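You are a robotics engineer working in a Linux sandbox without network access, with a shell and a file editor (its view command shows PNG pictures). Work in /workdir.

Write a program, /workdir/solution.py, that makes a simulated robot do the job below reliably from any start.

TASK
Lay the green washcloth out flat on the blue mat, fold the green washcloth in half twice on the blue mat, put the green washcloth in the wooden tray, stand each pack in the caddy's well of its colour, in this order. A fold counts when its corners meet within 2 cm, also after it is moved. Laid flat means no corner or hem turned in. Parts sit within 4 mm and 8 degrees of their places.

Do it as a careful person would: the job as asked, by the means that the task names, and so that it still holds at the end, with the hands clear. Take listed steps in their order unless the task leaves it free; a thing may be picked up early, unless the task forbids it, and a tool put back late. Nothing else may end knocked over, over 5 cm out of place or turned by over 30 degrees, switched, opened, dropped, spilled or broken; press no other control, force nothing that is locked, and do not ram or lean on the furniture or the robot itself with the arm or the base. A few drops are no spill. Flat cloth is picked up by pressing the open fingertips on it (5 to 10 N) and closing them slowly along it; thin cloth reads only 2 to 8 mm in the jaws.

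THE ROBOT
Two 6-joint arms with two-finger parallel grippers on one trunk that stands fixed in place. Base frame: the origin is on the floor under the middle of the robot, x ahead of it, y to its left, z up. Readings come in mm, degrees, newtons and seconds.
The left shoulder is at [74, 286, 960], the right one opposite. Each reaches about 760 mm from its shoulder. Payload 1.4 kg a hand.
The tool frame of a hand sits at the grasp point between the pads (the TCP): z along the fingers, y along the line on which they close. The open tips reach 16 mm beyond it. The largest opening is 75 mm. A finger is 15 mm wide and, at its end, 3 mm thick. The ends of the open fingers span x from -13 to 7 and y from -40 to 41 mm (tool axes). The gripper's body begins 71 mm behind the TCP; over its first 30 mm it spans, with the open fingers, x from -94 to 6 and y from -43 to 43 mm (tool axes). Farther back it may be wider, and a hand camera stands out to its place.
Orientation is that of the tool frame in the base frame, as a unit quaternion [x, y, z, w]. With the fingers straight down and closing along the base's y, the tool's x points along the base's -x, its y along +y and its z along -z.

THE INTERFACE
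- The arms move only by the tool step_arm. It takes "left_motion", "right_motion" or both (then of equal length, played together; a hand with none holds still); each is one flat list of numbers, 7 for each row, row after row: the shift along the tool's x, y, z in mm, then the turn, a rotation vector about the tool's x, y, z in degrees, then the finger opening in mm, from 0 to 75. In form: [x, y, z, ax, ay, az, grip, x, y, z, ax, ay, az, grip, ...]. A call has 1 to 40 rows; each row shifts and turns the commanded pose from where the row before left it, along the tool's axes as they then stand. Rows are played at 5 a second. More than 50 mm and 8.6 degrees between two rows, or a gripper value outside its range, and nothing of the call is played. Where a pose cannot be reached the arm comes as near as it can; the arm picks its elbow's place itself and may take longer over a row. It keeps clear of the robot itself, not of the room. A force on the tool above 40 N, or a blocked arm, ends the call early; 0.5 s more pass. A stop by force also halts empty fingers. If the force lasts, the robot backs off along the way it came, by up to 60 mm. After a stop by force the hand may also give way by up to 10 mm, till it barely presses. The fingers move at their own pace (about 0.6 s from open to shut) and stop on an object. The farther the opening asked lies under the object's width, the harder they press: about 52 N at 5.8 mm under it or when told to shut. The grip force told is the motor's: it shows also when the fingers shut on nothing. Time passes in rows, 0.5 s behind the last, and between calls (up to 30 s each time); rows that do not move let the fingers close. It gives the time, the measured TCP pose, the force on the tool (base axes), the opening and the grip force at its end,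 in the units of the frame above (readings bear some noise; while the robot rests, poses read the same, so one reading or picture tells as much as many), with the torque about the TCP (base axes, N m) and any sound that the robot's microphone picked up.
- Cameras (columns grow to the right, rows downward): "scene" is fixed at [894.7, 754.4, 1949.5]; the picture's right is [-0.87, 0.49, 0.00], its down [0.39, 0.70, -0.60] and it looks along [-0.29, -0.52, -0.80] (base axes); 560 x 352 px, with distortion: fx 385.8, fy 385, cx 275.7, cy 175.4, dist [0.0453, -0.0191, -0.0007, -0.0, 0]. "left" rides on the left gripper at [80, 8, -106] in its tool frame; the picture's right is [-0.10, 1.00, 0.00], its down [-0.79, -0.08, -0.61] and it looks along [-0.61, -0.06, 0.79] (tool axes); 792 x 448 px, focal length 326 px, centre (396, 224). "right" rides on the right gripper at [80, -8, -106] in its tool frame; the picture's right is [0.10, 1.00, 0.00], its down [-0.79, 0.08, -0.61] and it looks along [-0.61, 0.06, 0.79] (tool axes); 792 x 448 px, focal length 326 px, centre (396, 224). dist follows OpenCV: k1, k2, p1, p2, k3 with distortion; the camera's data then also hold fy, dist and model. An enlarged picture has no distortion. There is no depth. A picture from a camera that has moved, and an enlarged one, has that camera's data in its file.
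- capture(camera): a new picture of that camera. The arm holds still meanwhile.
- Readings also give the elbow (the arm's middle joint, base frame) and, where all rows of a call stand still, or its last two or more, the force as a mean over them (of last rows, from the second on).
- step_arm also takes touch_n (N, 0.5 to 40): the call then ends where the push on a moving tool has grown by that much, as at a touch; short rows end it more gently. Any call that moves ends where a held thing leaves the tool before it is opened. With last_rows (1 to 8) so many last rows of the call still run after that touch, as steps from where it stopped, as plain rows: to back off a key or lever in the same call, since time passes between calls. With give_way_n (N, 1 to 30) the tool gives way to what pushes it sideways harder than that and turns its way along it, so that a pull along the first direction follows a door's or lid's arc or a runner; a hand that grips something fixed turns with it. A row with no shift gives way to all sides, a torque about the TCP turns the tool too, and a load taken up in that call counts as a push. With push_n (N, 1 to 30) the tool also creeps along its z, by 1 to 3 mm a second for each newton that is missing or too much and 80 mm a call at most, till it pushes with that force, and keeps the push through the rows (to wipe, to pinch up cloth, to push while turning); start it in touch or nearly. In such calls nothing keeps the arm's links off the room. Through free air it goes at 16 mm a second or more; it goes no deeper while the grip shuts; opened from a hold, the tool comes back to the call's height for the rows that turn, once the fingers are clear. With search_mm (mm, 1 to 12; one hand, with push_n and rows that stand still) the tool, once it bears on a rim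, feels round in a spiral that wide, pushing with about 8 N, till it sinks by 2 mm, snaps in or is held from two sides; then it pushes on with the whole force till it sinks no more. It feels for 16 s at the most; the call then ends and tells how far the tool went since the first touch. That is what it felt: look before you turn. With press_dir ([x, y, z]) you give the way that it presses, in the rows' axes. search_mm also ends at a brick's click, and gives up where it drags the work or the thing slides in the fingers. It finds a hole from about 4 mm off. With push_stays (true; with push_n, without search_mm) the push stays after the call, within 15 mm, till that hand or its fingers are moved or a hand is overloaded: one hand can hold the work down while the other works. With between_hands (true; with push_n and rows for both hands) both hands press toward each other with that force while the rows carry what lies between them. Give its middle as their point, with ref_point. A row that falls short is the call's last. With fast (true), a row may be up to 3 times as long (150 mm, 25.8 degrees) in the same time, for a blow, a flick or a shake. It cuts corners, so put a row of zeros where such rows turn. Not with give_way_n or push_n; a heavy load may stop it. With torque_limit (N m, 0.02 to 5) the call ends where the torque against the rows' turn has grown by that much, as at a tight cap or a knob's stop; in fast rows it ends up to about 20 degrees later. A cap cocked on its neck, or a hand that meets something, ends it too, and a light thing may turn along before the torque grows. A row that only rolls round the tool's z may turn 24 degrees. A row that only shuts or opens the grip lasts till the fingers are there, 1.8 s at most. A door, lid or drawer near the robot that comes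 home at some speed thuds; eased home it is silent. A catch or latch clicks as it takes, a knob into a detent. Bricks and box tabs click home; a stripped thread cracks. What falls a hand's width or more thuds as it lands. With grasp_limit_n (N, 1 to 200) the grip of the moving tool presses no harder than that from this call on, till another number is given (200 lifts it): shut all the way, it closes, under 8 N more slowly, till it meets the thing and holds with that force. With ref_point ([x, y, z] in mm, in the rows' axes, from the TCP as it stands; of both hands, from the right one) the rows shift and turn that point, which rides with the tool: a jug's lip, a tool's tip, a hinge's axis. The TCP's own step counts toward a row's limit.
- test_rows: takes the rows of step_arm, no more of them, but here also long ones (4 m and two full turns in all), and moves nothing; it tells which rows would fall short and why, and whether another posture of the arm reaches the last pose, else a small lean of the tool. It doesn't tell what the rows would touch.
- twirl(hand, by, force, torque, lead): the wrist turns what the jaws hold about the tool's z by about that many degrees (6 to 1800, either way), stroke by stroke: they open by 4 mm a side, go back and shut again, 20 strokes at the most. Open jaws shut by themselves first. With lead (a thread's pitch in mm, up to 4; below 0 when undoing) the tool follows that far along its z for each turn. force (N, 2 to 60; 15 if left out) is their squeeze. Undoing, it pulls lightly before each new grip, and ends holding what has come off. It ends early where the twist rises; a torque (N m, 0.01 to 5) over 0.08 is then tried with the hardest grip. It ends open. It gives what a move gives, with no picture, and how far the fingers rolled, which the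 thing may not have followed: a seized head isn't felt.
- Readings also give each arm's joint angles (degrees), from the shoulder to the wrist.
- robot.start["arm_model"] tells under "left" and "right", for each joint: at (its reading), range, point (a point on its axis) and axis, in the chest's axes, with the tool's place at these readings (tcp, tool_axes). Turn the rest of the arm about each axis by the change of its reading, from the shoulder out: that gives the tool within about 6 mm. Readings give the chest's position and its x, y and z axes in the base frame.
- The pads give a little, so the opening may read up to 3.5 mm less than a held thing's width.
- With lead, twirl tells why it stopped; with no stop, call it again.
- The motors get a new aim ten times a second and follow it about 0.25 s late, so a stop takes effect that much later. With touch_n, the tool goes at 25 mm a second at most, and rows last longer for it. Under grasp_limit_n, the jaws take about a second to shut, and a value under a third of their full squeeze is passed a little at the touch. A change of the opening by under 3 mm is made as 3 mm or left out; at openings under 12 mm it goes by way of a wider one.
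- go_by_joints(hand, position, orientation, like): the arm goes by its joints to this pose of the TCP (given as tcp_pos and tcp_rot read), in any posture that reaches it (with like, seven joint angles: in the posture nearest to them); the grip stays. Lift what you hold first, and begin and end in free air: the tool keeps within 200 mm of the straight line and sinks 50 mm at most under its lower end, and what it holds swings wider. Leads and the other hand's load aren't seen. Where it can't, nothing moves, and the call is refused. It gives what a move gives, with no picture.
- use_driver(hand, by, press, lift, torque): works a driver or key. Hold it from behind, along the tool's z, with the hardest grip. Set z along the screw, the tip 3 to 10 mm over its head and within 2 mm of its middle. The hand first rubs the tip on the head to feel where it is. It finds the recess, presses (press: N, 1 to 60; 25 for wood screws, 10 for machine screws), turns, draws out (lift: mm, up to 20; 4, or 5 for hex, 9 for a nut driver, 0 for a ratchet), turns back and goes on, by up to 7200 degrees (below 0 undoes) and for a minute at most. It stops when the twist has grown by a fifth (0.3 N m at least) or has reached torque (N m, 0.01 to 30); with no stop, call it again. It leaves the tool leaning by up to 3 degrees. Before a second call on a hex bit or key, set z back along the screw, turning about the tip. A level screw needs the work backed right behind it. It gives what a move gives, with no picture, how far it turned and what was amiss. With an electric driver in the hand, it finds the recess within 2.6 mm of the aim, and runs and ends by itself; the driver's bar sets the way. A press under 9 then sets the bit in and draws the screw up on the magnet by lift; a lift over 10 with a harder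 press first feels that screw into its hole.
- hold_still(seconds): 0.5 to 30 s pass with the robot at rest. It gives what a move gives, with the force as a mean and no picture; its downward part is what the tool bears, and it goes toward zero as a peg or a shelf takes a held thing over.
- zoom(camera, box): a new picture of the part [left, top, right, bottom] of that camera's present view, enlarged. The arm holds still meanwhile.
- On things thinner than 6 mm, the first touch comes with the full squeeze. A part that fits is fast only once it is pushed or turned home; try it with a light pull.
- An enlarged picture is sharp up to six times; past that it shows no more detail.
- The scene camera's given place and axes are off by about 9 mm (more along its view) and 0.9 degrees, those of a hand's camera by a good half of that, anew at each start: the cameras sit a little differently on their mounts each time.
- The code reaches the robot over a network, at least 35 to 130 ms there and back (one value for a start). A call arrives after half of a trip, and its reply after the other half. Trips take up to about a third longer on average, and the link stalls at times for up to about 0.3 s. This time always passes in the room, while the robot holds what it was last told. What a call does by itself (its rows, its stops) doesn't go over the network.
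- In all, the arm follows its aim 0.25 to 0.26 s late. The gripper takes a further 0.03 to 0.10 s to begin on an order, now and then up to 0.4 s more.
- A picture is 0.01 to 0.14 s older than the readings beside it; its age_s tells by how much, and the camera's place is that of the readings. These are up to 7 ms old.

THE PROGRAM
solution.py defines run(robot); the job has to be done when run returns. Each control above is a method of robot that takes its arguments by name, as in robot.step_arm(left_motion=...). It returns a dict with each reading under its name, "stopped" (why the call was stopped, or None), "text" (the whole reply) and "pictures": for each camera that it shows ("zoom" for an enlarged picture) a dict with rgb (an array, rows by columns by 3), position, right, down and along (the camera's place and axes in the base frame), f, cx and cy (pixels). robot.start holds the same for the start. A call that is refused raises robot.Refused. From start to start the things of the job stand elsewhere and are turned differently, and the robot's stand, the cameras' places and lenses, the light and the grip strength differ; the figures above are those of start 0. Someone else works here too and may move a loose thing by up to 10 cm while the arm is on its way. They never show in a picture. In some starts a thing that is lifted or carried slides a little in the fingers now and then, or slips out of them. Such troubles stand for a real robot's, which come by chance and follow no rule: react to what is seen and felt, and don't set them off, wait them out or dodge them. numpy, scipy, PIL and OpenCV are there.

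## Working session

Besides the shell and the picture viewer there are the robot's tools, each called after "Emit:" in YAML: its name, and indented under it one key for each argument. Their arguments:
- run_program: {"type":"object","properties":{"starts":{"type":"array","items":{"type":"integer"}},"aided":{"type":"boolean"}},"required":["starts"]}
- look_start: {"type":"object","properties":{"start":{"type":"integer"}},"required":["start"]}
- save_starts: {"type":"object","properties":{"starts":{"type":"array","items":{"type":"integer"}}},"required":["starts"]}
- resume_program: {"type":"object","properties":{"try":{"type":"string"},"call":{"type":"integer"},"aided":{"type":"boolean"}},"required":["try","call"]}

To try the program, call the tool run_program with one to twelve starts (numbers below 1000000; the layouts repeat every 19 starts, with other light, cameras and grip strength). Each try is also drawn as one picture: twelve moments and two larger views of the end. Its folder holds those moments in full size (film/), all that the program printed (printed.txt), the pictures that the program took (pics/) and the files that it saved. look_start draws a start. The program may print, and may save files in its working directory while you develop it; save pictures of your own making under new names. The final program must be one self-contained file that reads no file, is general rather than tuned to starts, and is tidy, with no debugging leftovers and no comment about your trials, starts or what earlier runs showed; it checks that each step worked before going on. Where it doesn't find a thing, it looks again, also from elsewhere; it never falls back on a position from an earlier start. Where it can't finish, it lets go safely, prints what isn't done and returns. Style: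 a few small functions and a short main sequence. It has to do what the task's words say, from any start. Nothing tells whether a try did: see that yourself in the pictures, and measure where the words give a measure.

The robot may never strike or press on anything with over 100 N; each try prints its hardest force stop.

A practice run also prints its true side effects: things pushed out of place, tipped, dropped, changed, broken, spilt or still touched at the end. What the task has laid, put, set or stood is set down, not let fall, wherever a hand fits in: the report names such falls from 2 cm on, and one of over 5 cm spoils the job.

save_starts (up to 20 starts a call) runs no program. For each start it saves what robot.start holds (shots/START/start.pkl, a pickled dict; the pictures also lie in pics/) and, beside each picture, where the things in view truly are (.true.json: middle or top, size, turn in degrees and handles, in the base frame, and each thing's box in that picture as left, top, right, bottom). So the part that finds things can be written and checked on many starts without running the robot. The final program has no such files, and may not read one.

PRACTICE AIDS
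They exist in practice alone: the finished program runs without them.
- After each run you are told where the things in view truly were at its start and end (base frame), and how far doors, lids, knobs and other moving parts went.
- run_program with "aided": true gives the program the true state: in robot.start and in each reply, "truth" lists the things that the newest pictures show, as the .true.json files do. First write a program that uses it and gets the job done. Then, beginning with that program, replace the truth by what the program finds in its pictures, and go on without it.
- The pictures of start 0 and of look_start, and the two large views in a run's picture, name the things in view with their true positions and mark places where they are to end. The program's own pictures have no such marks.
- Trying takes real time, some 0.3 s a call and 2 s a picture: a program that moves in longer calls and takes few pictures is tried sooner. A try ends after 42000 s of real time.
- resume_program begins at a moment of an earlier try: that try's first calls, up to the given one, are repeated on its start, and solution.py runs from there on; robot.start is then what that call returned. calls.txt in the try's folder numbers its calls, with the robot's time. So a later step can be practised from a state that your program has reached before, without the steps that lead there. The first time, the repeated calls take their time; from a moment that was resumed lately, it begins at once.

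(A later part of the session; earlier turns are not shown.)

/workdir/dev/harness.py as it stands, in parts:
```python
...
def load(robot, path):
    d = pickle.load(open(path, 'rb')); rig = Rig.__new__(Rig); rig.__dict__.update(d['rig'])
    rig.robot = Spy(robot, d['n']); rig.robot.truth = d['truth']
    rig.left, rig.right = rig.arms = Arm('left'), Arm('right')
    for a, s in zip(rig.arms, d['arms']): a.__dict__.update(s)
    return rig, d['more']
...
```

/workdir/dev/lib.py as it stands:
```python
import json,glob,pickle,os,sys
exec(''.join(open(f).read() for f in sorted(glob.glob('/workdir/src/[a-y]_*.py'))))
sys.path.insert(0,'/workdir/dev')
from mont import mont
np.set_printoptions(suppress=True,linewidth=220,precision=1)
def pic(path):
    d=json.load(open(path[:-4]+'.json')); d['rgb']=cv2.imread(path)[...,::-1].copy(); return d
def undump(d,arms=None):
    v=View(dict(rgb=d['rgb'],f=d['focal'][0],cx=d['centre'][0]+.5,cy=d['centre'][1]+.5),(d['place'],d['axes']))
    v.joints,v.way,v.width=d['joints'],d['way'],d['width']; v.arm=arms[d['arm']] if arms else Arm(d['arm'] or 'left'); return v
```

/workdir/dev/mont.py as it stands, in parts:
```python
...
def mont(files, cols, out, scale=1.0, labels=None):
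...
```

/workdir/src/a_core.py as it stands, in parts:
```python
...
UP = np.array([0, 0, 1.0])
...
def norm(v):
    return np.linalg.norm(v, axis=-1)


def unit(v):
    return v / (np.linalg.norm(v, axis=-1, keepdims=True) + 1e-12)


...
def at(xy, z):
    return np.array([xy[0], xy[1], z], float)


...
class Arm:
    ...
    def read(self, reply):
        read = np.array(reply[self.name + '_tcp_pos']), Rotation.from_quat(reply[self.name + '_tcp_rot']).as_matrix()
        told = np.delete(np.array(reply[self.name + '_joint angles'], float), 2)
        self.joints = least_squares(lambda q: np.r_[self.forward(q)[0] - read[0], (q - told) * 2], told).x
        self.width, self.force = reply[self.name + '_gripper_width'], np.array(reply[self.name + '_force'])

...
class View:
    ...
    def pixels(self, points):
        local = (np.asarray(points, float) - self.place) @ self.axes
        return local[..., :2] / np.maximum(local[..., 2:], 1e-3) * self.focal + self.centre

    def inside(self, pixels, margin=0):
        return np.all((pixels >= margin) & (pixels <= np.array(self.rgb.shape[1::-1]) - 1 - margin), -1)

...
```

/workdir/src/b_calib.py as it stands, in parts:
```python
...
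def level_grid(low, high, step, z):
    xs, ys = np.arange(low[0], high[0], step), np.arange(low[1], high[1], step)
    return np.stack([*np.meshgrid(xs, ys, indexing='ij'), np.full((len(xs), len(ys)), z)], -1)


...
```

```bash
cd /workdir && cat dev/cloth_exp.py dev/e7.py dev/e11.py dev/e12.py dev/e13.py dev/e14.py dev/mont.py
```

```text
def lean(R,d,ang):
    return rotmat(at(toward(heading(d)-90),0)*ang)@R
def drape(rig,s,trail,start,top,end_z,most,length=127):
    """hang, then lay against `trail`"""
    def pose(a,d,z,ang): 
        Rm=lean(s[a][1],trail,ang); return at(s[a][0]+trail*d,z)-Rm@TIP,Rm
    rig.move({a:[pose(a,0,800,0),pose(a,start+8,top+22,0)] for a in s},15,rest=3)
    yield
    h=top-end_z
    ws=[(start,top+6,0),(start-35,top-8,.3*most),(start-75,end_z+h*.62,.65*most),(start-112,end_z+h*.25,most),(start-135,end_z+3,most),(start-145,end_z,most)]
    rig.move({a:[pose(a,*w) for w in ws] for a in s},15,rest=1)
    yield
def slip_out(rig,arms,trail,width=26):
    up={a:a.aim[1][:,1]*np.sign(a.aim[1][2,1])*min(1,abs(a.aim[1][2,1])*3) for a in arms}
    for a in arms: a.grip=width
    rig.move({a:[shifted(a.aim,up[a]*(width-a.width)/2)] for a in arms},4,rest=2)
    rig.move({a:[shifted(a.aim,-a.aim[1][:,2]*35-at(trail,0)*8),shifted(a.aim,-a.aim[1][:,2]*35+UP*50)] for a in arms},12)
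def spread(C): return np.round(max(norm(a-b) for a in C for b in C))
import re
def run(robot):
    rig,_=load(robot,'/workdir/runs/010_start16/ck_dragged.pkl'); L,R=rig.arms; m=rig.mat[:2]; bl=cloth_blocks(rig)
    # how near may the hands come?
    for x,z,yl,yr,t in [(350,830,0,0,0),(350,830,-20,20,0),(350,830,-45,45,0),(350,830,20,-20,0),(350,830,45,-45,0),(560,830,-20,20,30),(560,830,0,0,30),(500,980,-20,20,40),(350,830,-90,90,25)]:
        goal={L:tip_pose([x,150],z,facing(yl,t)),R:tip_pose([x,-150],z,facing(yr,t))}
        rows={}
        for a in (L,R):
            keep=a.sent.copy(); q0=a.readings_for(goal[a])
            rows[a]=[a.row_to(q0)]+[a.row_to(a.readings_for(shifted(goal[a],np.array([0,-a.side*5.*k,0])))) for k in range(1,30)]
            a.sent=keep
        rep=robot.test_rows(left_motion=[float(v) for r in rows[L] for v in r],right_motion=[float(v) for r in rows[R] for v in r])
        k=re.search(r'row (\d+)',rep['text']); k=int(k.group(1)) if k else 30
        P={a:shifted(goal[a],np.array([0,-a.side*5.*(k-1),0])) for a in (L,R)}
        log((x,z,yl,yr,t),'sep',300-10*(k-1),'apart',hands_apart(P[L],P[R],30),rep['text'][:160])
    def shot(n,c=m): scene_zoom(rig,at(c,760),230,n); return cloth_truth(rig,n)[:,:2]+rig.off
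    C=cloth_truth(rig)[:,:2]+rig.off
    def spot(a,i,yaw):
        inw=unit(unit(C[(i+1)%4]-C[i])+unit(C[(i-1)%4]-C[i])); p=C[i]+22*inw
        return p,leaning(a,p,[HOVER,735],yaw)
    nrm=heading(C[3]-C[2])-90
    s={L:spot(L,3,nrm-15),R:spot(R,2,nrm+15)}; hover(rig,s,50); log('pinch',pinch(rig,s),L.width,R.width)
    save(rig,'two')
    yc=m[1]+20; x0=m[0]-190
    def both(x,z,half=108):
        out={}
        for a in (L,R):
            p=np.array([x,yc+a.side*half]); out[a]=tip_pose(p,z,leaning(a,p,[z],-15*a.side))
        return out
    def go(*ws,**k):
        P=[both(*w) for w in ws]; rig.move({a:[p[a] for p in P] for a in (L,R)},**k)
    rig.move({a:[tip_pose(s[a][0],800,s[a][1])] for a in (L,R)})
    go((x0+100,880),(x0+150,1010),rest=2); shot('c')
    go((x0+270,1005),(x0+270,975),(x0+170,870),(x0+60,785),(x0+17,760),(x0+17,748),rest=1); shot('d')
    save(rig,'down')
    let_go(rig,[L,R]); rig.swing({a:parked(a) for a in (L,R)}); shot('e'); save(rig,'laid')
def lean(R,d,ang):
    return rotmat(at(toward(heading(d)-90),0)*ang)@R
def drape(rig,s,trail,start,top,end_z,most,length=127):
    """hang, then lay against `trail`"""
    def pose(a,d,z,ang): 
        Rm=lean(s[a][1],trail,ang); return at(s[a][0]+trail*d,z)-Rm@TIP,Rm
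    rig.move({a:[pose(a,0,800,0),pose(a,start+8,top+22,0)] for a in s},15,rest=3)
    yield
    h=top-end_z
    ws=[(start,top+6,0),(start-35,top-8,.3*most),(start-75,end_z+h*.62,.65*most),(start-112,end_z+h*.25,most),(start-135,end_z+3,most),(start-145,end_z,most)]
    rig.move({a:[pose(a,*w) for w in ws] for a in s},15,rest=1)
    yield
def slip_out(rig,arms,trail,width=26):
    up={a:a.aim[1][:,1]*np.sign(a.aim[1][2,1])*min(1,abs(a.aim[1][2,1])*3) for a in arms}
    for a in arms: a.grip=width
    rig.move({a:[shifted(a.aim,up[a]*(width-a.width)/2)] for a in arms},4,rest=2)
    rig.move({a:[shifted(a.aim,-a.aim[1][:,2]*35-at(trail,0)*8),shifted(a.aim,-a.aim[1][:,2]*35+UP*50)] for a in arms},12)
def spread(C): return np.round(max(norm(a-b) for a in C for b in C))
def run(robot):
    rig,_=load(robot,'/workdir/runs/012_start16/ck_laid.pkl'); L,R=rig.arms; m=rig.mat[:2]; bl=cloth_blocks(rig)
    def shot(n,c=m-[10,-40],r=140):
        scene_zoom(rig,at(c,770),r,n); C=cloth_truth(rig,n)[:,:2]+rig.off; log('   AD',C[0]-C[3],'BC',C[1]-C[2],'spread',spread(C)); return C
    C=cloth_truth(rig)[:,:2]+rig.off
    ml,mr=(C[0]+C[3])/2,(C[1]+C[2])/2; u=unit(mr-ml); fwd=np.array([-u[1],u[0]])
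    P={L:ml+u*20,R:mr-u*20}
    s={L:(P[L],facing(heading(u),15)),R:(P[R],facing(heading(-u),15))}
    hover(rig,s,56); log('pinch',pinch(rig,s),L.width,R.width)
    for _ in drape(rig,s,fwd,140,856,751,50): cloth_truth(rig)
    slip_out(rig,[L,R],fwd)
    rig.swing({a:parked(a) for a in (L,R)}); C=shot('a'); save(rig,'fold1')
    o=C.mean(0); u=unit(C[0]+C[3]-C[1]-C[2]); fwd=np.array([u[1],-u[0]]); p=o-fwd*32
    s={L:(p,leaning(L,p,[735,HOVER],heading(fwd)))}
    hover(rig,s,60); log('pinch',pinch(rig,s),L.width); cloth_truth(rig)
    for k,_ in enumerate(drape(rig,s,-u,45,862,757,55)): shot('bc'[k])
    slip_out(rig,[L],-u,32)
    rig.swing({L:parked(L)}); C=shot('d'); save(rig,'fold2')
    inw=unit(u-fwd); p=C.mean(0)+inw*22
    s={L:(p,hand_poses(L,p,[735,HOVER],heading(inw),bl,70,period=180)[0][1])}; log(yaw_of(s[L][1]),tilt_of(s[L][1]))
    hover(rig,s,72); log('pinch',pinch(rig,s),L.width); cloth_truth(rig); rig.look(L)
    def pose(d,z): return tip_pose(p+inw*d,z,s[L][1])
    rig.move({L:[pose(0,790),pose(80,930)]},15,rest=3); shot('e')
    rig.move({L:[pose(140,915),pose(100,870),pose(40,800),pose(0,752)]},15,rest=1); cloth_truth(rig)
    rig.set_grip([L],60,rows=4); rig.move({L:[shifted(L.aim,UP*70)]},12); rig.swing({L:parked(L)}); shot('f')
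def lean(R,d,ang):
    return rotmat(at(toward(heading(d)-90),0)*ang)@R
def drape(rig,s,trail,start,top,end_z,most,length=127):
    """hang, then lay against `trail`"""
    def pose(a,d,z,ang): 
        Rm=lean(s[a][1],trail,ang); return at(s[a][0]+trail*d,z)-Rm@TIP,Rm
    rig.move({a:[pose(a,0,800,0),pose(a,start+8,top+22,0)] for a in s},15,rest=3)
    yield
    h=top-end_z
    ws=[(start,top+6,0),(start-35,top-8,.3*most),(start-75,end_z+h*.62,.65*most),(start-112,end_z+h*.25,most),(start-135,end_z+3,most),(start-145,end_z,most)]
    rig.move({a:[pose(a,*w) for w in ws] for a in s},15,rest=1)
    yield
def slip_out(rig,arms,trail,width=26):
    up={a:a.aim[1][:,1]*np.sign(a.aim[1][2,1])*min(1,abs(a.aim[1][2,1])*3) for a in arms}
    for a in arms: a.grip=width
    rig.move({a:[shifted(a.aim,up[a]*(width-a.width)/2)] for a in arms},4,rest=2)
    rig.move({a:[shifted(a.aim,-a.aim[1][:,2]*35-at(trail,0)*8),shifted(a.aim,-a.aim[1][:,2]*35+UP*50)] for a in arms},12)
def spread(C): return np.round(max(norm(a-b) for a in C for b in C))
def run(robot):
    rig,_=load(robot,'/workdir/runs/016_start16/ck_fold1.pkl'); L,R=rig.arms; m=rig.mat[:2]; bl=cloth_blocks(rig)
    def shot(n,c=m-[10,-40],r=140):
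        scene_zoom(rig,at(c,770),r,n); C=cloth_truth(rig,n)[:,:2]+rig.off; log('   AD',C[0]-C[3],'BC',C[1]-C[2],'spread',spread(C)); return C
    C=cloth_truth(rig)[:,:2]+rig.off
    a,b=(C[1]+C[2])/2,(C[0]+C[3])/2; u=unit(b-a); fwd=np.array([u[1],-u[0]]); W=48
    p=a-fwd*50+u*(W/2-4); Rm=leaning(L,p,[735,HOVER],heading(fwd)); log('tilt',tilt_of(Rm))
    hover(rig,{L:(p,Rm)},W); log('pinch',pinch(rig,{L:(p,Rm)}),L.width); C=shot('a'); rig.look(L)
    b=(C[0]+C[3])/2; q=b-fwd*50-u*42; R1=lean(leaning(L,q,[735,HOVER],heading(fwd)),-u,50)
    def arc(t):
        Rt=between((p,Rm),(p,R1),t)[1]; return at(p+(q-p)*(1-np.cos(np.pi*t))/2,756+5*t+78*np.sin(np.pi*t))-Rt@TIP,Rt
    rig.move({L:[arc(t) for t in (.1,.2,.3,.4,.5)]},15); shot('b')
    rig.move({L:[arc(t) for t in (.6,.7,.8,.9,1)]},15,rest=1); shot('c'); rig.look(L)
    slip_out(rig,[L],-u,36)
    rig.swing({L:parked(L)}); C=shot('d'); save(rig,'fold2')
import re
def run(robot):
    rig=start(robot); L,R=rig.arms; out=[]
    rig.swing({a:parked(a) for a in rig.arms})
    for y,z,yaw,t in itertools.product((-30,80,190,300,420),(770,870,970,1070),(-90,-45,0,45),(0,25,50)):
        poses=[(np.array([x,y,z],float),facing(yaw,t)) for x in range(430,60,-10)]
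        ok=[k for k,p in enumerate(poses) if L.reaches(p,2)]
        if len(ok)<3: continue
        k0=ok[0]; k1=k0
        while k1+1 in ok: k1+=1
        poses=poses[k0:k1+1]; keep=L.sent.copy()
        rows=[L.row_to(L.readings_for(p)) for p in poses]; L.sent=keep
        rep=robot.test_rows(left_motion=[float(v) for r in rows for v in r])
        k=re.search(r'row (\d+)',rep['text'])
        out.append((y,z,yaw,t,[p[0][0] for p in poses],int(k.group(1)) if k else None,rep['text']))
    pickle.dump(out,open('body.pkl','wb'))
def lean(R,d,ang):
    return rotmat(at(toward(heading(d)-90),0)*ang)@R
def drape(rig,s,trail,start,top,end_z,most,length=127):
    """hang, then lay against `trail`"""
    def pose(a,d,z,ang): 
        Rm=lean(s[a][1],trail,ang); return at(s[a][0]+trail*d,z)-Rm@TIP,Rm
    rig.move({a:[pose(a,0,800,0),pose(a,start+8,top+22,0)] for a in s},15,rest=3)
    yield
    h=top-end_z
    ws=[(start,top+6,0),(start-35,top-8,.3*most),(start-75,end_z+h*.62,.65*most),(start-112,end_z+h*.25,most),(start-135,end_z+3,most),(start-145,end_z,most)]
    rig.move({a:[pose(a,*w) for w in ws] for a in s},15,rest=1)
    yield
def slip_out(rig,arms,trail,width=26):
    up={a:a.aim[1][:,1]*np.sign(a.aim[1][2,1])*min(1,abs(a.aim[1][2,1])*3) for a in arms}
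    for a in arms: a.grip=width
    rig.move({a:[shifted(a.aim,up[a]*(width-a.width)/2)] for a in arms},4,rest=2)
    rig.move({a:[shifted(a.aim,-a.aim[1][:,2]*35-at(trail,0)*8),shifted(a.aim,-a.aim[1][:,2]*35+UP*50)] for a in arms},12)
def spread(C): return np.round(max(norm(a-b) for a in C for b in C))
def run(robot):
    rig=start(robot); L,R=rig.arms; T=rig.robot.truth; D={}
    calibrate(rig); rig.off=rig.mat[:2]-np.array(T['blue mat']['top'][:2]); m=rig.mat[:2]; bl=cloth_blocks(rig)
    save(rig,'cal')
    def keep(n,views):
        D[n]=dict(views=[dump_view(v) for v in views],truth=json.loads(json.dumps(T))); pickle.dump(dict(D=D,off=rig.off,mat=rig.mat,errors={a.name:a.errors for a in rig.arms}),open('data.pkl','wb'))
    import json
    c=np.array(T['green washcloth']['centre'][:2])+rig.off
    keep('heap',survey(rig,L,at(c,744),3))
    keep('tray',survey(rig,L,at(m+[170,325],780),2))
    rig.swing({L:parked(L)})
    keep('packs',survey(rig,R,at(m+[-50,-345],780),4,430)+survey(rig,R,at(m+[60,-310],770),2,300))
    rig.swing({R:parked(R)})
    C=np.array(T['green washcloth']['own_corners'])[:,:2]+rig.off
    inw=unit(c-C[2]); p=C[2]+22*inw
    s={L:(p,hand_poses(L,p,[HOVER,735],heading(inw),bl,50,period=180)[0][1])}; hover(rig,s); keep('hover',[rig.look(L)]); log('pinch',pinch(rig,s),L.width)
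    q=np.array([np.clip(m[0]-10,470,550),np.clip(m[1]-60,-110,-30)])
    rig.move({L:[tip_pose(p,768,s[L][1]),tip_pose(q,768,s[L][1]),tip_pose(q,752,s[L][1])]},rest=1); let_go(rig,[L])
    c=q+unit(p-q)*140
    V=survey(rig,L,at(c,744),2); rig.swing({L:parked(L)}); V+=survey(rig,R,at(c,744),1); rig.swing({R:parked(R)}); cloth_truth(rig); keep('dragged',V)
    save(rig,'dragged')
import sys, cv2, numpy as np
def mont(files, cols, out, scale=1.0, labels=None):
    ims=[cv2.imread(f) if isinstance(f,str) else f for f in files]
    ims=[cv2.resize(i,None,fx=scale,fy=scale,interpolation=cv2.INTER_AREA if scale<1 else cv2.INTER_CUBIC) for i in ims]
    h=max(i.shape[0] for i in ims); w=max(i.shape[1] for i in ims)
    rows=(len(ims)+cols-1)//cols
    o=np.zeros((rows*h,cols*w,3),np.uint8)
    for k,i in enumerate(ims):
        r,c=divmod(k,cols); o[r*h:r*h+i.shape[0],c*w:c*w+i.shape[1]]=i
        l=labels[k] if labels else (files[k] if isinstance(files[k],str) else str(k))
        cv2.putText(o,str(l)[-38:],(c*w+3,r*h+14),0,0.45,(0,255,255),1)
    cv2.imwrite(out,o)
if __name__=='__main__':
    mont(sys.argv[4:],int(sys.argv[2]),sys.argv[1],float(sys.argv[3]))
```

```bash
cd /workdir && ls runs/019_start0 runs/019_start0/* | head -60; tail -30 runs/019_start1/log.txt | cut -c1-260; python3 -c "
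import json;d=json.load(open('shots/0/pics/000_scene.true.json'));print(json.dumps(d)[:3500])"; ls shots/0 shots/0/pics
```

```text
runs/019_start0/calls.txt
runs/019_start0/ck_cal.pkl
runs/019_start0/ck_dragged.pkl
runs/019_start0/data.pkl
runs/019_start0/film.png
runs/019_start0/log.txt
runs/019_start0/printed.txt
runs/019_start0/solution.py

runs/019_start0:
calls.txt
ck_cal.pkl
ck_dragged.pkl
data.pkl
film
film.png
log.txt
pics
printed.txt
solution.py

runs/019_start0/film:
00_0s.png
01_15s.png
02_29s.png
03_36s.png
04_49s.png
05_61s.png
06_73s.png
07_88s.png
08_101s.png
09_108s.png
10_123s.png
11_123s.png

runs/019_start0/pics:
000_left.json
000_left.png
000_right.json
000_right.png
000_scene.json
000_scene.png
005_left.json
005_left.png
007_left.json
007_left.png
009_left.json
009_left.png
012_left.json
012_left.png
014_left.json
014_left.png
015_zoom.json
015_zoom.png
022_right.json
022_right.png
024_right.json
024_right.png
026_right.json
026_right.png
  #44 t=64.5 rt=0.7 capture  {'camera': 'right'}
  #45 t=66.2 rt=0.8 step_arm 5  r:[256.1, -265.0, 1022.0] F[-0.5, -0.9, -0.8] w0.0
  #46 t=66.2 rt=0.5 capture  {'camera': 'right'}
  #47 t=68.8 rt=1.2 step_arm 10  r:[482.0, -307.8, 939.6] F[-2.6, 0.4, -1.4] w0.0
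  #48 t=68.8 rt=0.8 capture  {'camera': 'right'}
  #49 t=76.1 rt=3.4 step_arm 33  r:[478.0, -386.6, 940.1] F[0.3, 0.0, -0.9] w0.0
  #50 t=76.1 rt=0.8 capture  {'camera': 'right'}
  #51 t=80.4 rt=2.1 step_arm 18  r:[285.5, -378.0, 998.1] F[0.5, 0.2, 0.2] w0.0
  #52 t=86.0 rt=2.8 step_arm 25  l:[244.4, 183.2, 824.2] F[-0.2, -0.1, -0.3] w49.9
  #53 t=86.0 rt=0.8 capture  {'camera': 'left'}
  #54 t=87.0 rt=0.5 step_arm 5  l:[244.7, 182.8, 807.3] F[0.9, 0.1, 0.1] w49.9 left hand out of reach, approached as far as the arm can: row 2 (row 2: the arm would meet the robot's body; short by 17.0 mm and 0.0 degrees)
  #55 t=87.8 rt=0.4 step_arm 9  l:[244.6, 182.8, 807.2] F[-0.3, 0.0, -0.1] w49.9 left hand out of reach, approached as far as the arm can: row 1 (row 1: the arm would meet the robot's body; short by 11.0 mm and 1.0 degrees)
  #56 t=91.4 rt=1.8 step_arm 13  l:[242.7, 183.3, 804.7] F[1.0, 0.1, -0.8] w0.0
  #57 t=93.1 rt=1.7 step_arm 6  l:[239.9, 187.2, 759.1] F[0.8, -0.5, 0.7] w0.0
pinch False 0.0
  #58 t=97.3 rt=3.3 step_arm 18  l:[452.5, -99.9, 761.7] F[-1.6, 2.3, 0.0] w0.0
  #59 t=98.9 rt=0.9 step_arm 5  l:[453.2, -100.3, 760.2] F[-1.3, 0.1, -0.2] w30.5
  #60 t=100.6 rt=0.8 step_arm 5  l:[450.3, -95.8, 827.3] F[-1.5, 2.5, -0.3] w30.5
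  #61 t=101.4 rt=0.4 go_by_joints  {'hand': 'left', 'position': [454.89518514128025, -99.44110426738382, 847.1019248012146], 'orientation': [0.852444537135444, 0.5076401986211851, 0.017358901158099054, 0.12384832821788802]}
  #62 t=106.4 rt=2.4 step_arm 22  l:[196.8, 47.8, 1034.9] F[0.6, -0.1, -0.1] w0.0
  #63 t=106.4 rt=0.7 capture  {'camera': 'left'}
  #64 t=110.4 rt=1.9 step_arm 17  l:[346.9, 210.4, 1015.8] F[0.3, -1.2, -0.1] w0.0
  #65 t=110.4 rt=0.6 capture  {'camera': 'left'}
  #66 t=114.6 rt=2.0 step_arm 18  l:[287.9, 369.1, 996.6] F[0.8, 0.0, 0.1] w0.0
  #67 t=117.2 rt=1.4 step_arm 10  r:[242.1, -120.2, 1033.2] F[0.0, 0.4, -0.1] w0.0
  #68 t=117.2 rt=0.6 capture  {'camera': 'right'}
  #69 t=119.9 rt=1.2 step_arm 10  r:[287.3, -378.0, 997.4] F[-0.8, -0.3, 0.3] w0.0
  #70 t=119.9 rt=0.5 capture  {'camera': 'scene'}
CLOTH  [[396.0, 279.0, 746.0], [376.0, 213.0, 746.0], [237.0, 152.0, 743.0], [226.0, 402.0, 743.0]] 0.51 789.0
CHECKPOINT dragged 70
{"time_s": 0.0, "things": [{"name": "green washcloth", "centre": [509.0, 242.0, 756.0], "corners": [[458.0, 159.0, 759.0], [576.0, 175.0, 744.0], [573.0, 319.0, 772.0], [416.0, 325.0, 744.0]], "top_z": 786.0, "own_corners": [[581.0, 235.0, 762.0], [576.0, 175.0, 744.0], [522.0, 122.0, 750.0], [416.0, 325.0, 744.0]], "lies_open": 0.42, "box": [268, 215, 331, 268]}, {"name": "blue mat", "top": [578.0, -100.0, 741.0], "size": [376.0, 416.0], "yaw": -90.0}, {"name": "towel basket", "top": [782.0, 207.0, 745.0], "size": [195.0, 195.0], "yaw": -103.0}, {"name": "baby shampoo bottle", "centre": [371.0, -461.0, 795.0], "size": [40.0, 40.0, 110.0], "yaw": 174.0, "tilt": 0, "foot_top_z": [740.0, 850.0], "box": [236, 86, 246, 110]}, {"name": "hair rinse bottle", "centre": [669.0, -570.0, 790.0], "size": [35.0, 35.0, 100.0], "yaw": -144.0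, "tilt": 0, "foot_top_z": [740.0, 840.0], "box": [162, 95, 174, 117]}, {"name": "curl spray can", "centre": [480.0, -338.0, 792.0], "size": [31.0, 31.0, 105.0], "yaw": 32.0, "tilt": 0, "foot_top_z": [740.0, 845.0], "box": [226, 113, 235, 135]}, {"name": "hair butter jar", "centre": [407.0, -554.0, 767.0], "size": [45.0, 45.0, 55.0], "yaw": -141.0, "tilt": 0, "foot_top_z": [740.0, 795.0], "box": [220, 85, 231, 101]}, {"name": "scalp oil bottle", "centre": [413.0, -333.0, 775.0], "size": [26.0, 26.0, 70.0], "yaw": -147.0, "tilt": 0, "foot_top_z": [740.0, 810.0], "box": [243, 115, 249, 130]}, {"name": "hair foam bottle", "centre": [460.0, -412.0, 782.0], "size": [38.0, 38.0, 85.0], "yaw": -41.0, "tilt": 0, "foot_top_z": [740.0, 825.0], "box": [222, 104, 232, 123]}]}
shots/0:
pics
start.pkl

shots/0/pics:
000_left.json
000_left.png
000_left.true.json
000_right.json
000_right.png
000_right.true.json
000_scene.json
000_scene.png
000_scene.true.json
```

```bash
cd /workdir && cat > /tmp/v.py <<'E'
exec(open('dev/lib.py').read())
ims=[];lab=[]
for s in (0,1,3,6,11,12):
    d=pickle.load(open(f'runs/019_start{s}/data.pkl','rb'))
    print(s,d['mat'],d['off'],{k:len(v['views']) for k,v in d['D'].items()})
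    for v in d['D']['heap']['views']: ims.append(v['rgb'][...,::-1].copy()); lab.append(f'{s} heap')
mont(ims,3,'dev/m1.png',0.7,lab)
print(list(d['D']['packs']['truth']))
print({k:v for k,v in d['D']['packs']['truth'].items() if 'caddy' in k or 'well' in k})
E
python3 /tmp/v.py; cat runs/019_start12/printed.txt | head
```

```text
0 [ 583.1 -100.    -0.2] [5.1 0. ] {'heap': 3, 'tray': 2, 'packs': 6, 'hover': 1, 'dragged': 3}
1 [441.2 -45.7   0.1] [13.2  4.3] {'heap': 0, 'tray': 2, 'packs': 6, 'hover': 1, 'dragged': 3}
3 [543.7  47.2   0.3] [15.7 -2.8] {'heap': 3, 'tray': 2, 'packs': 6, 'hover': 1}
6 [525.4  -1.5  -0. ] [-2.6 -1.5] {'heap': 3, 'tray': 2, 'packs': 6, 'hover': 1, 'dragged': 3}
11 [ 371.8 -100.    -0.3] [-6.2  0. ] {'heap': 0, 'tray': 2, 'packs': 3, 'hover': 1, 'dragged': 3}
12 [479.4 -49.   -0. ] [1.4 1. ] {'heap': 3, 'tray': 2, 'packs': 6, 'hover': 1, 'dragged': 3}
['green washcloth', 'blue mat', 'towel basket', 'baby shampoo bottle', 'hair rinse bottle', 'curl spray can', 'hair butter jar', 'scalp oil bottle', 'hair foam bottle', 'white hair wash caddy', 'yellow toddler t-shirt', 'wooden tray']
{'white hair wash caddy': {'name': 'white hair wash caddy', 'centre': [538.0, -360.0, 755.0], 'size': [200.0, 140.0, 30.0], 'yaw': -90.0, 'tilt': 0, 'foot_top_z': [740.0, 770.0]}}
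```

View /workdir/dev/m1.png

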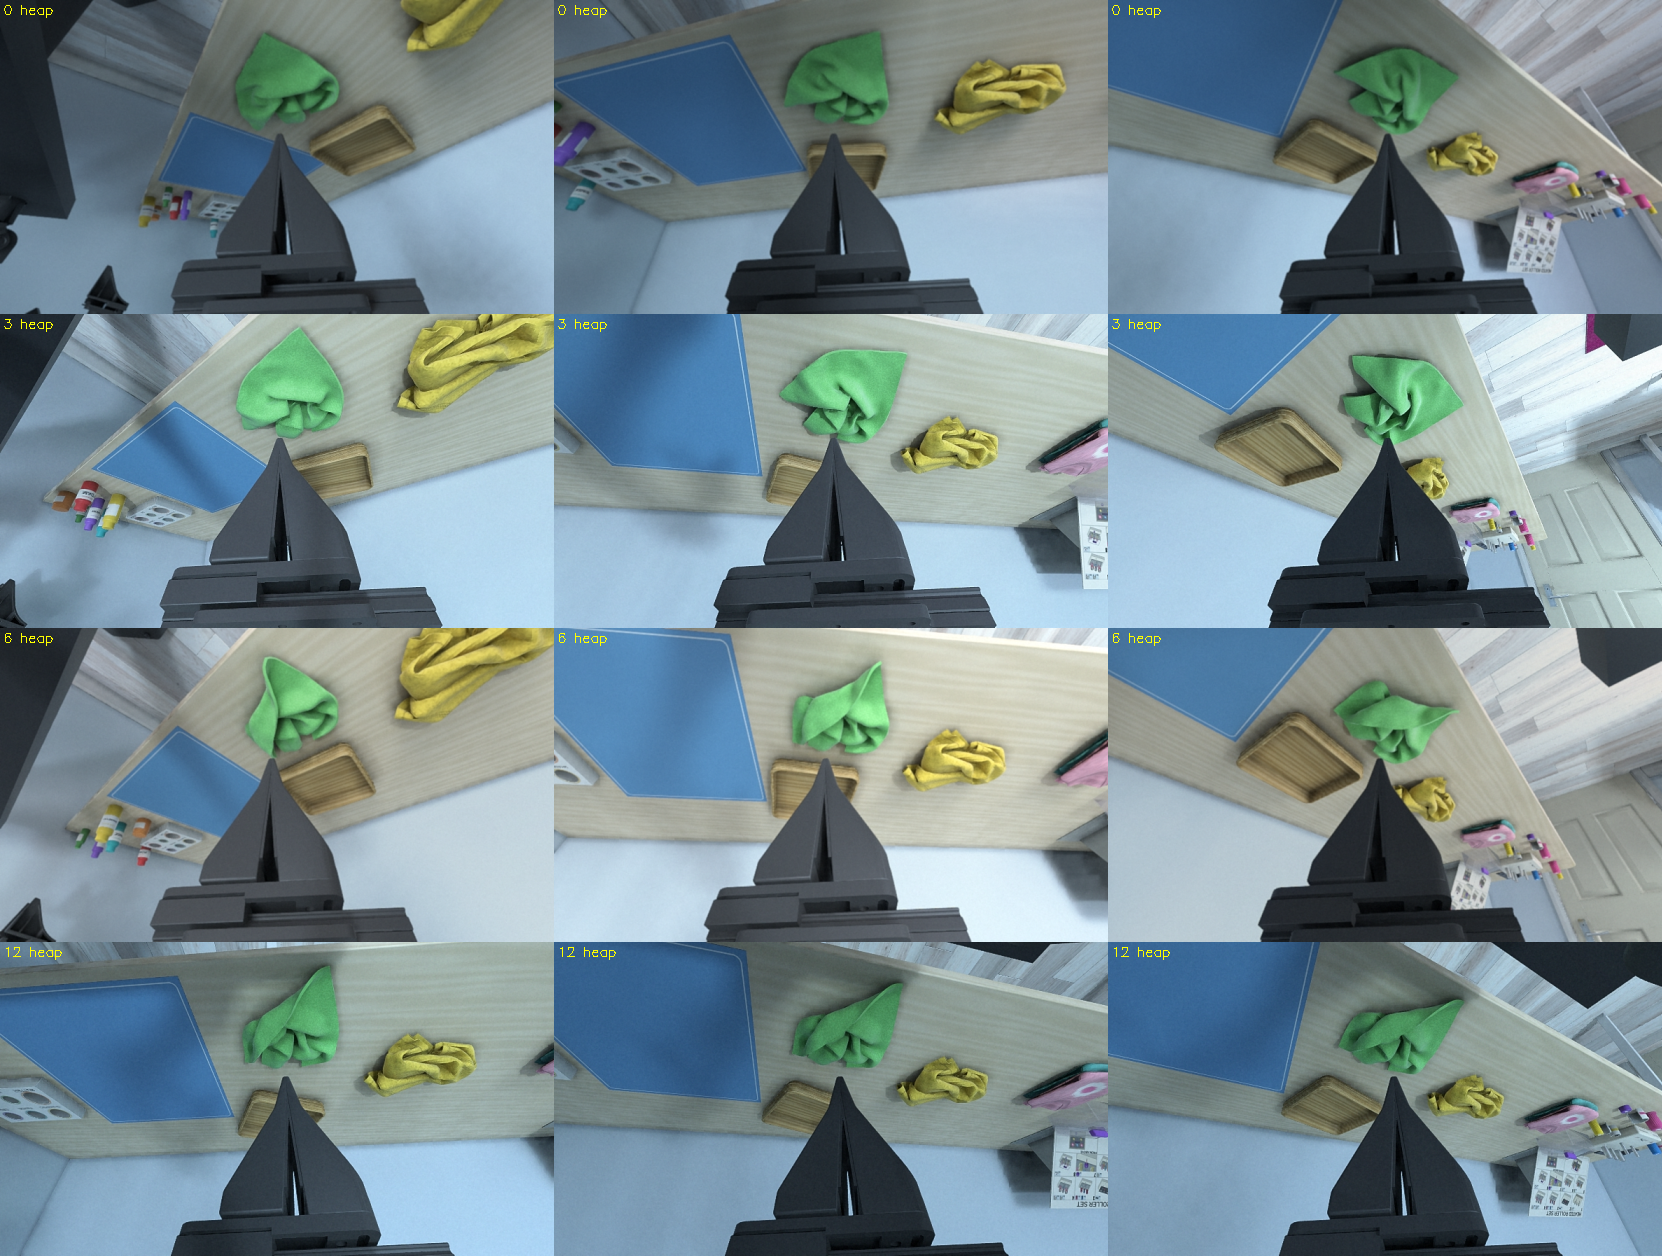

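```bash
cd /workdir && cat > /tmp/v.py <<'E'
exec(open('dev/lib.py').read())
ims=[];lab=[]
for s in (0,6,11,12):
    d=pickle.load(open(f'runs/019_start{s}/data.pkl','rb'))
    for v in d['D']['dragged']['views']: ims.append(v['rgb'][...,::-1].copy()); lab.append(f'{s} dragged')
    print(s,d['D']['dragged']['truth']['green washcloth'])
mont(ims,3,'dev/m1.png',0.7,lab)
ims=[];lab=[]
for s in (0,3):
    d=pickle.load(open(f'runs/019_start{s}/data.pkl','rb'))
    for v in d['D']['packs']['views']: ims.append(v['rgb'][...,::-1].copy()); lab.append(f'{s} packs')
mont(ims,3,'dev/m2.png',0.7,lab)
print(d['D']['packs']['truth']['wooden tray'],d['D']['packs']['truth']['towel basket'])
E
python3 /tmp/v.py
```

```text
0 {'name': 'green washcloth', 'centre': [524.0, 51.0, 747.0], 'corners': [[556.0, -130.0, 755.0], [662.0, 33.0, 745.0], [514.0, 234.0, 744.0], [362.0, 29.0, 745.0]], 'top_z': 766.0, 'own_corners': [[514.0, 234.0, 744.0], [662.0, 33.0, 745.0], [556.0, -130.0, 755.0], [362.0, 29.0, 745.0]], 'lies_open': 0.83}
6 {'name': 'green washcloth', 'centre': [488.0, 49.0, 754.0], 'corners': [[530.0, -78.0, 772.0], [561.0, -30.0, 744.0], [581.0, 186.0, 744.0], [382.0, 120.0, 757.0]], 'top_z': 792.0, 'own_corners': [[581.0, 186.0, 744.0], [543.0, -64.0, 745.0], [530.0, -78.0, 772.0], [385.0, 119.0, 782.0]], 'lies_open': 0.55}
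11 {'name': 'green washcloth', 'centre': [396.0, 25.0, 748.0], 'corners': [[505.0, -126.0, 757.0], [462.0, 131.0, 755.0], [314.0, 186.0, 744.0], [262.0, -63.0, 745.0]], 'top_z': 764.0, 'own_corners': [[314.0, 186.0, 744.0], [473.0, 101.0, 746.0], [505.0, -126.0, 757.0], [262.0, -63.0, 745.0]], 'lies_open': 0.76}
12 {'name': 'green washcloth', 'centre': [436.0, 39.0, 746.0], 'corners': [[478.0, -139.0, 744.0], [584.0, 38.0, 747.0], [408.0, 222.0, 743.0], [274.0, 5.0, 744.0]], 'top_z': 769.0, 'own_corners': [[408.0, 222.0, 743.0], [584.0, 38.0, 747.0], [478.0, -139.0, 744.0], [274.0, 5.0, 744.0]], 'lies_open': 0.89}
{'name': 'wooden tray', 'centre': [742.0, 369.0, 760.0], 'size': [205.0, 205.0, 40.0], 'yaw': -102.0, 'tilt': 0, 'foot_top_z': [740.0, 780.0]} {'name': 'towel basket', 'top': [742.0, 369.0, 745.0], 'size': [195.0, 195.0], 'yaw': -102.0}
```

View /workdir/dev/m1.png

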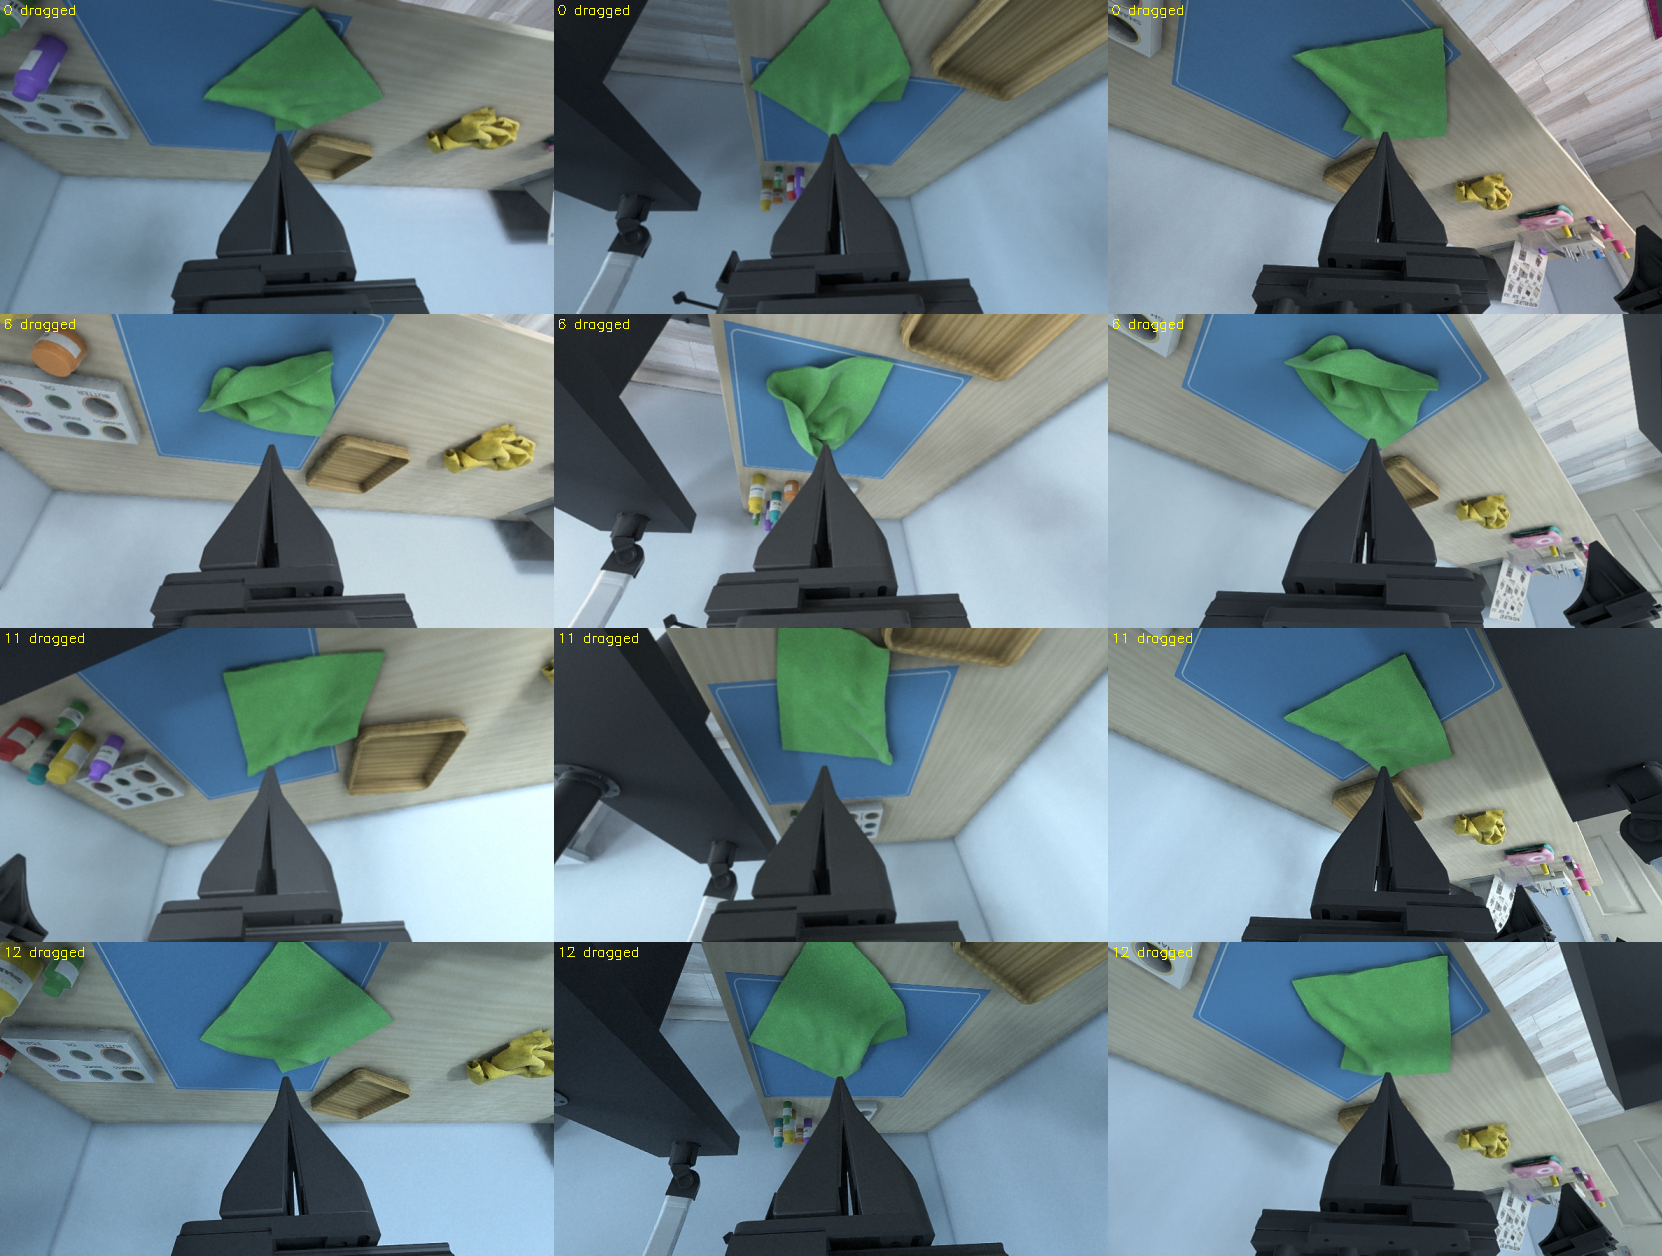

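View /workdir/dev/m2.png

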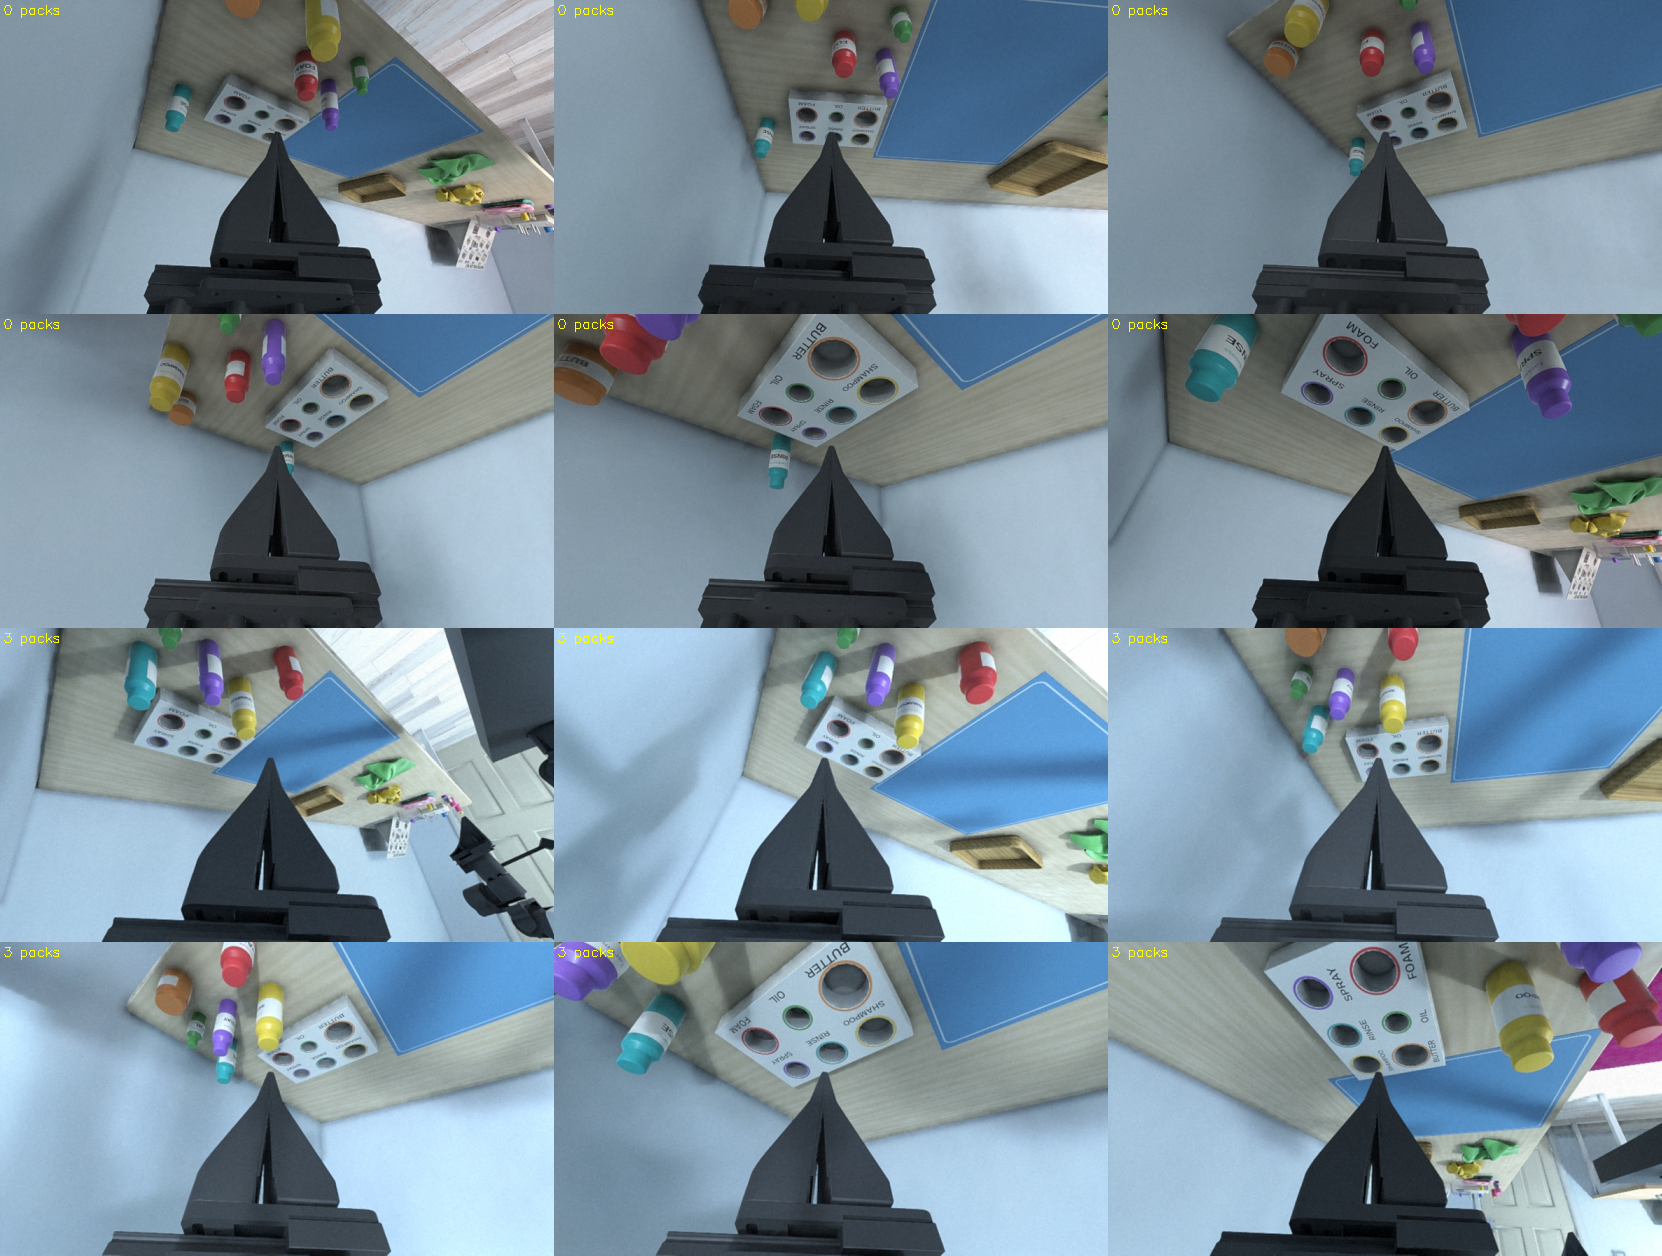

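```bash
cd /workdir && cat > /tmp/v.py <<'E'
exec(open('dev/lib.py').read())
ims=[];lab=[]
names=['baby shampoo bottle', 'hair rinse bottle', 'curl spray can', 'hair butter jar', 'scalp oil bottle', 'hair foam bottle']
best={n:[] for n in names}
tops=[]
for s in (0,1,3,6,11,12):
    d=pickle.load(open(f'runs/019_start{s}/data.pkl','rb')); T=d['D']['packs']['truth']
    V=[undump(v) for v in d['D']['packs']['views']]
    for v in V:
        for n in names:
            t=T[n]; c=np.array(t['centre'])+at(d['off'],0); h=t['size'][2]
            px=v.pixels(np.array([c-UP*h/2,c+UP*h/2]))
            if v.inside(px,25).all(): best[n].append((norm(px[0]-px[1]),v,c,t))
    c=np.array(T['white hair wash caddy']['centre'][:2])+d['off']
    for v in V[-2:]:
        g=level_grid(c-[90,115],c+[90,115],0.5,770); px=v.pixels(g).astype(np.float32)
        tops.append(cv2.remap(v.rgb,px[...,0],px[...,1],cv2.INTER_CUBIC)[::-1,::-1,::-1].copy())
for n in names:
    for _,v,c,t in sorted(best[n],key=lambda b:-b[0])[:2]:
        # rectify on the vertical plane through the axis facing the camera
        o=unit(at(c-v.place,0)); side=np.array([o[1],-o[0],0])
        zs=np.arange(880,715,-0.4); us=np.arange(-40,40,0.4)
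        g=at(c,0)+us[None,:,None]*side+zs[:,None,None]*UP; px=v.pixels(g).astype(np.float32)
        im=cv2.remap(v.rgb,px[...,0],px[...,1],cv2.INTER_CUBIC)[...,::-1].copy()
        for z in range(740,880,20): cv2.line(im,(0,int((880-z)/.4)),(10,int((880-z)/.4)),(0,0,0))
        ims.append(im); lab.append(n[5:12]+' %d'%np.degrees(np.arctan2(v.place[2]-c[2],norm((c-v.place)[:2]))))
mont(ims,6,'dev/m1.png',1.2,lab); mont(tops,4,'dev/m2.png',0.9)
E
python3 /tmp/v.py
```

```text
(no output)
```

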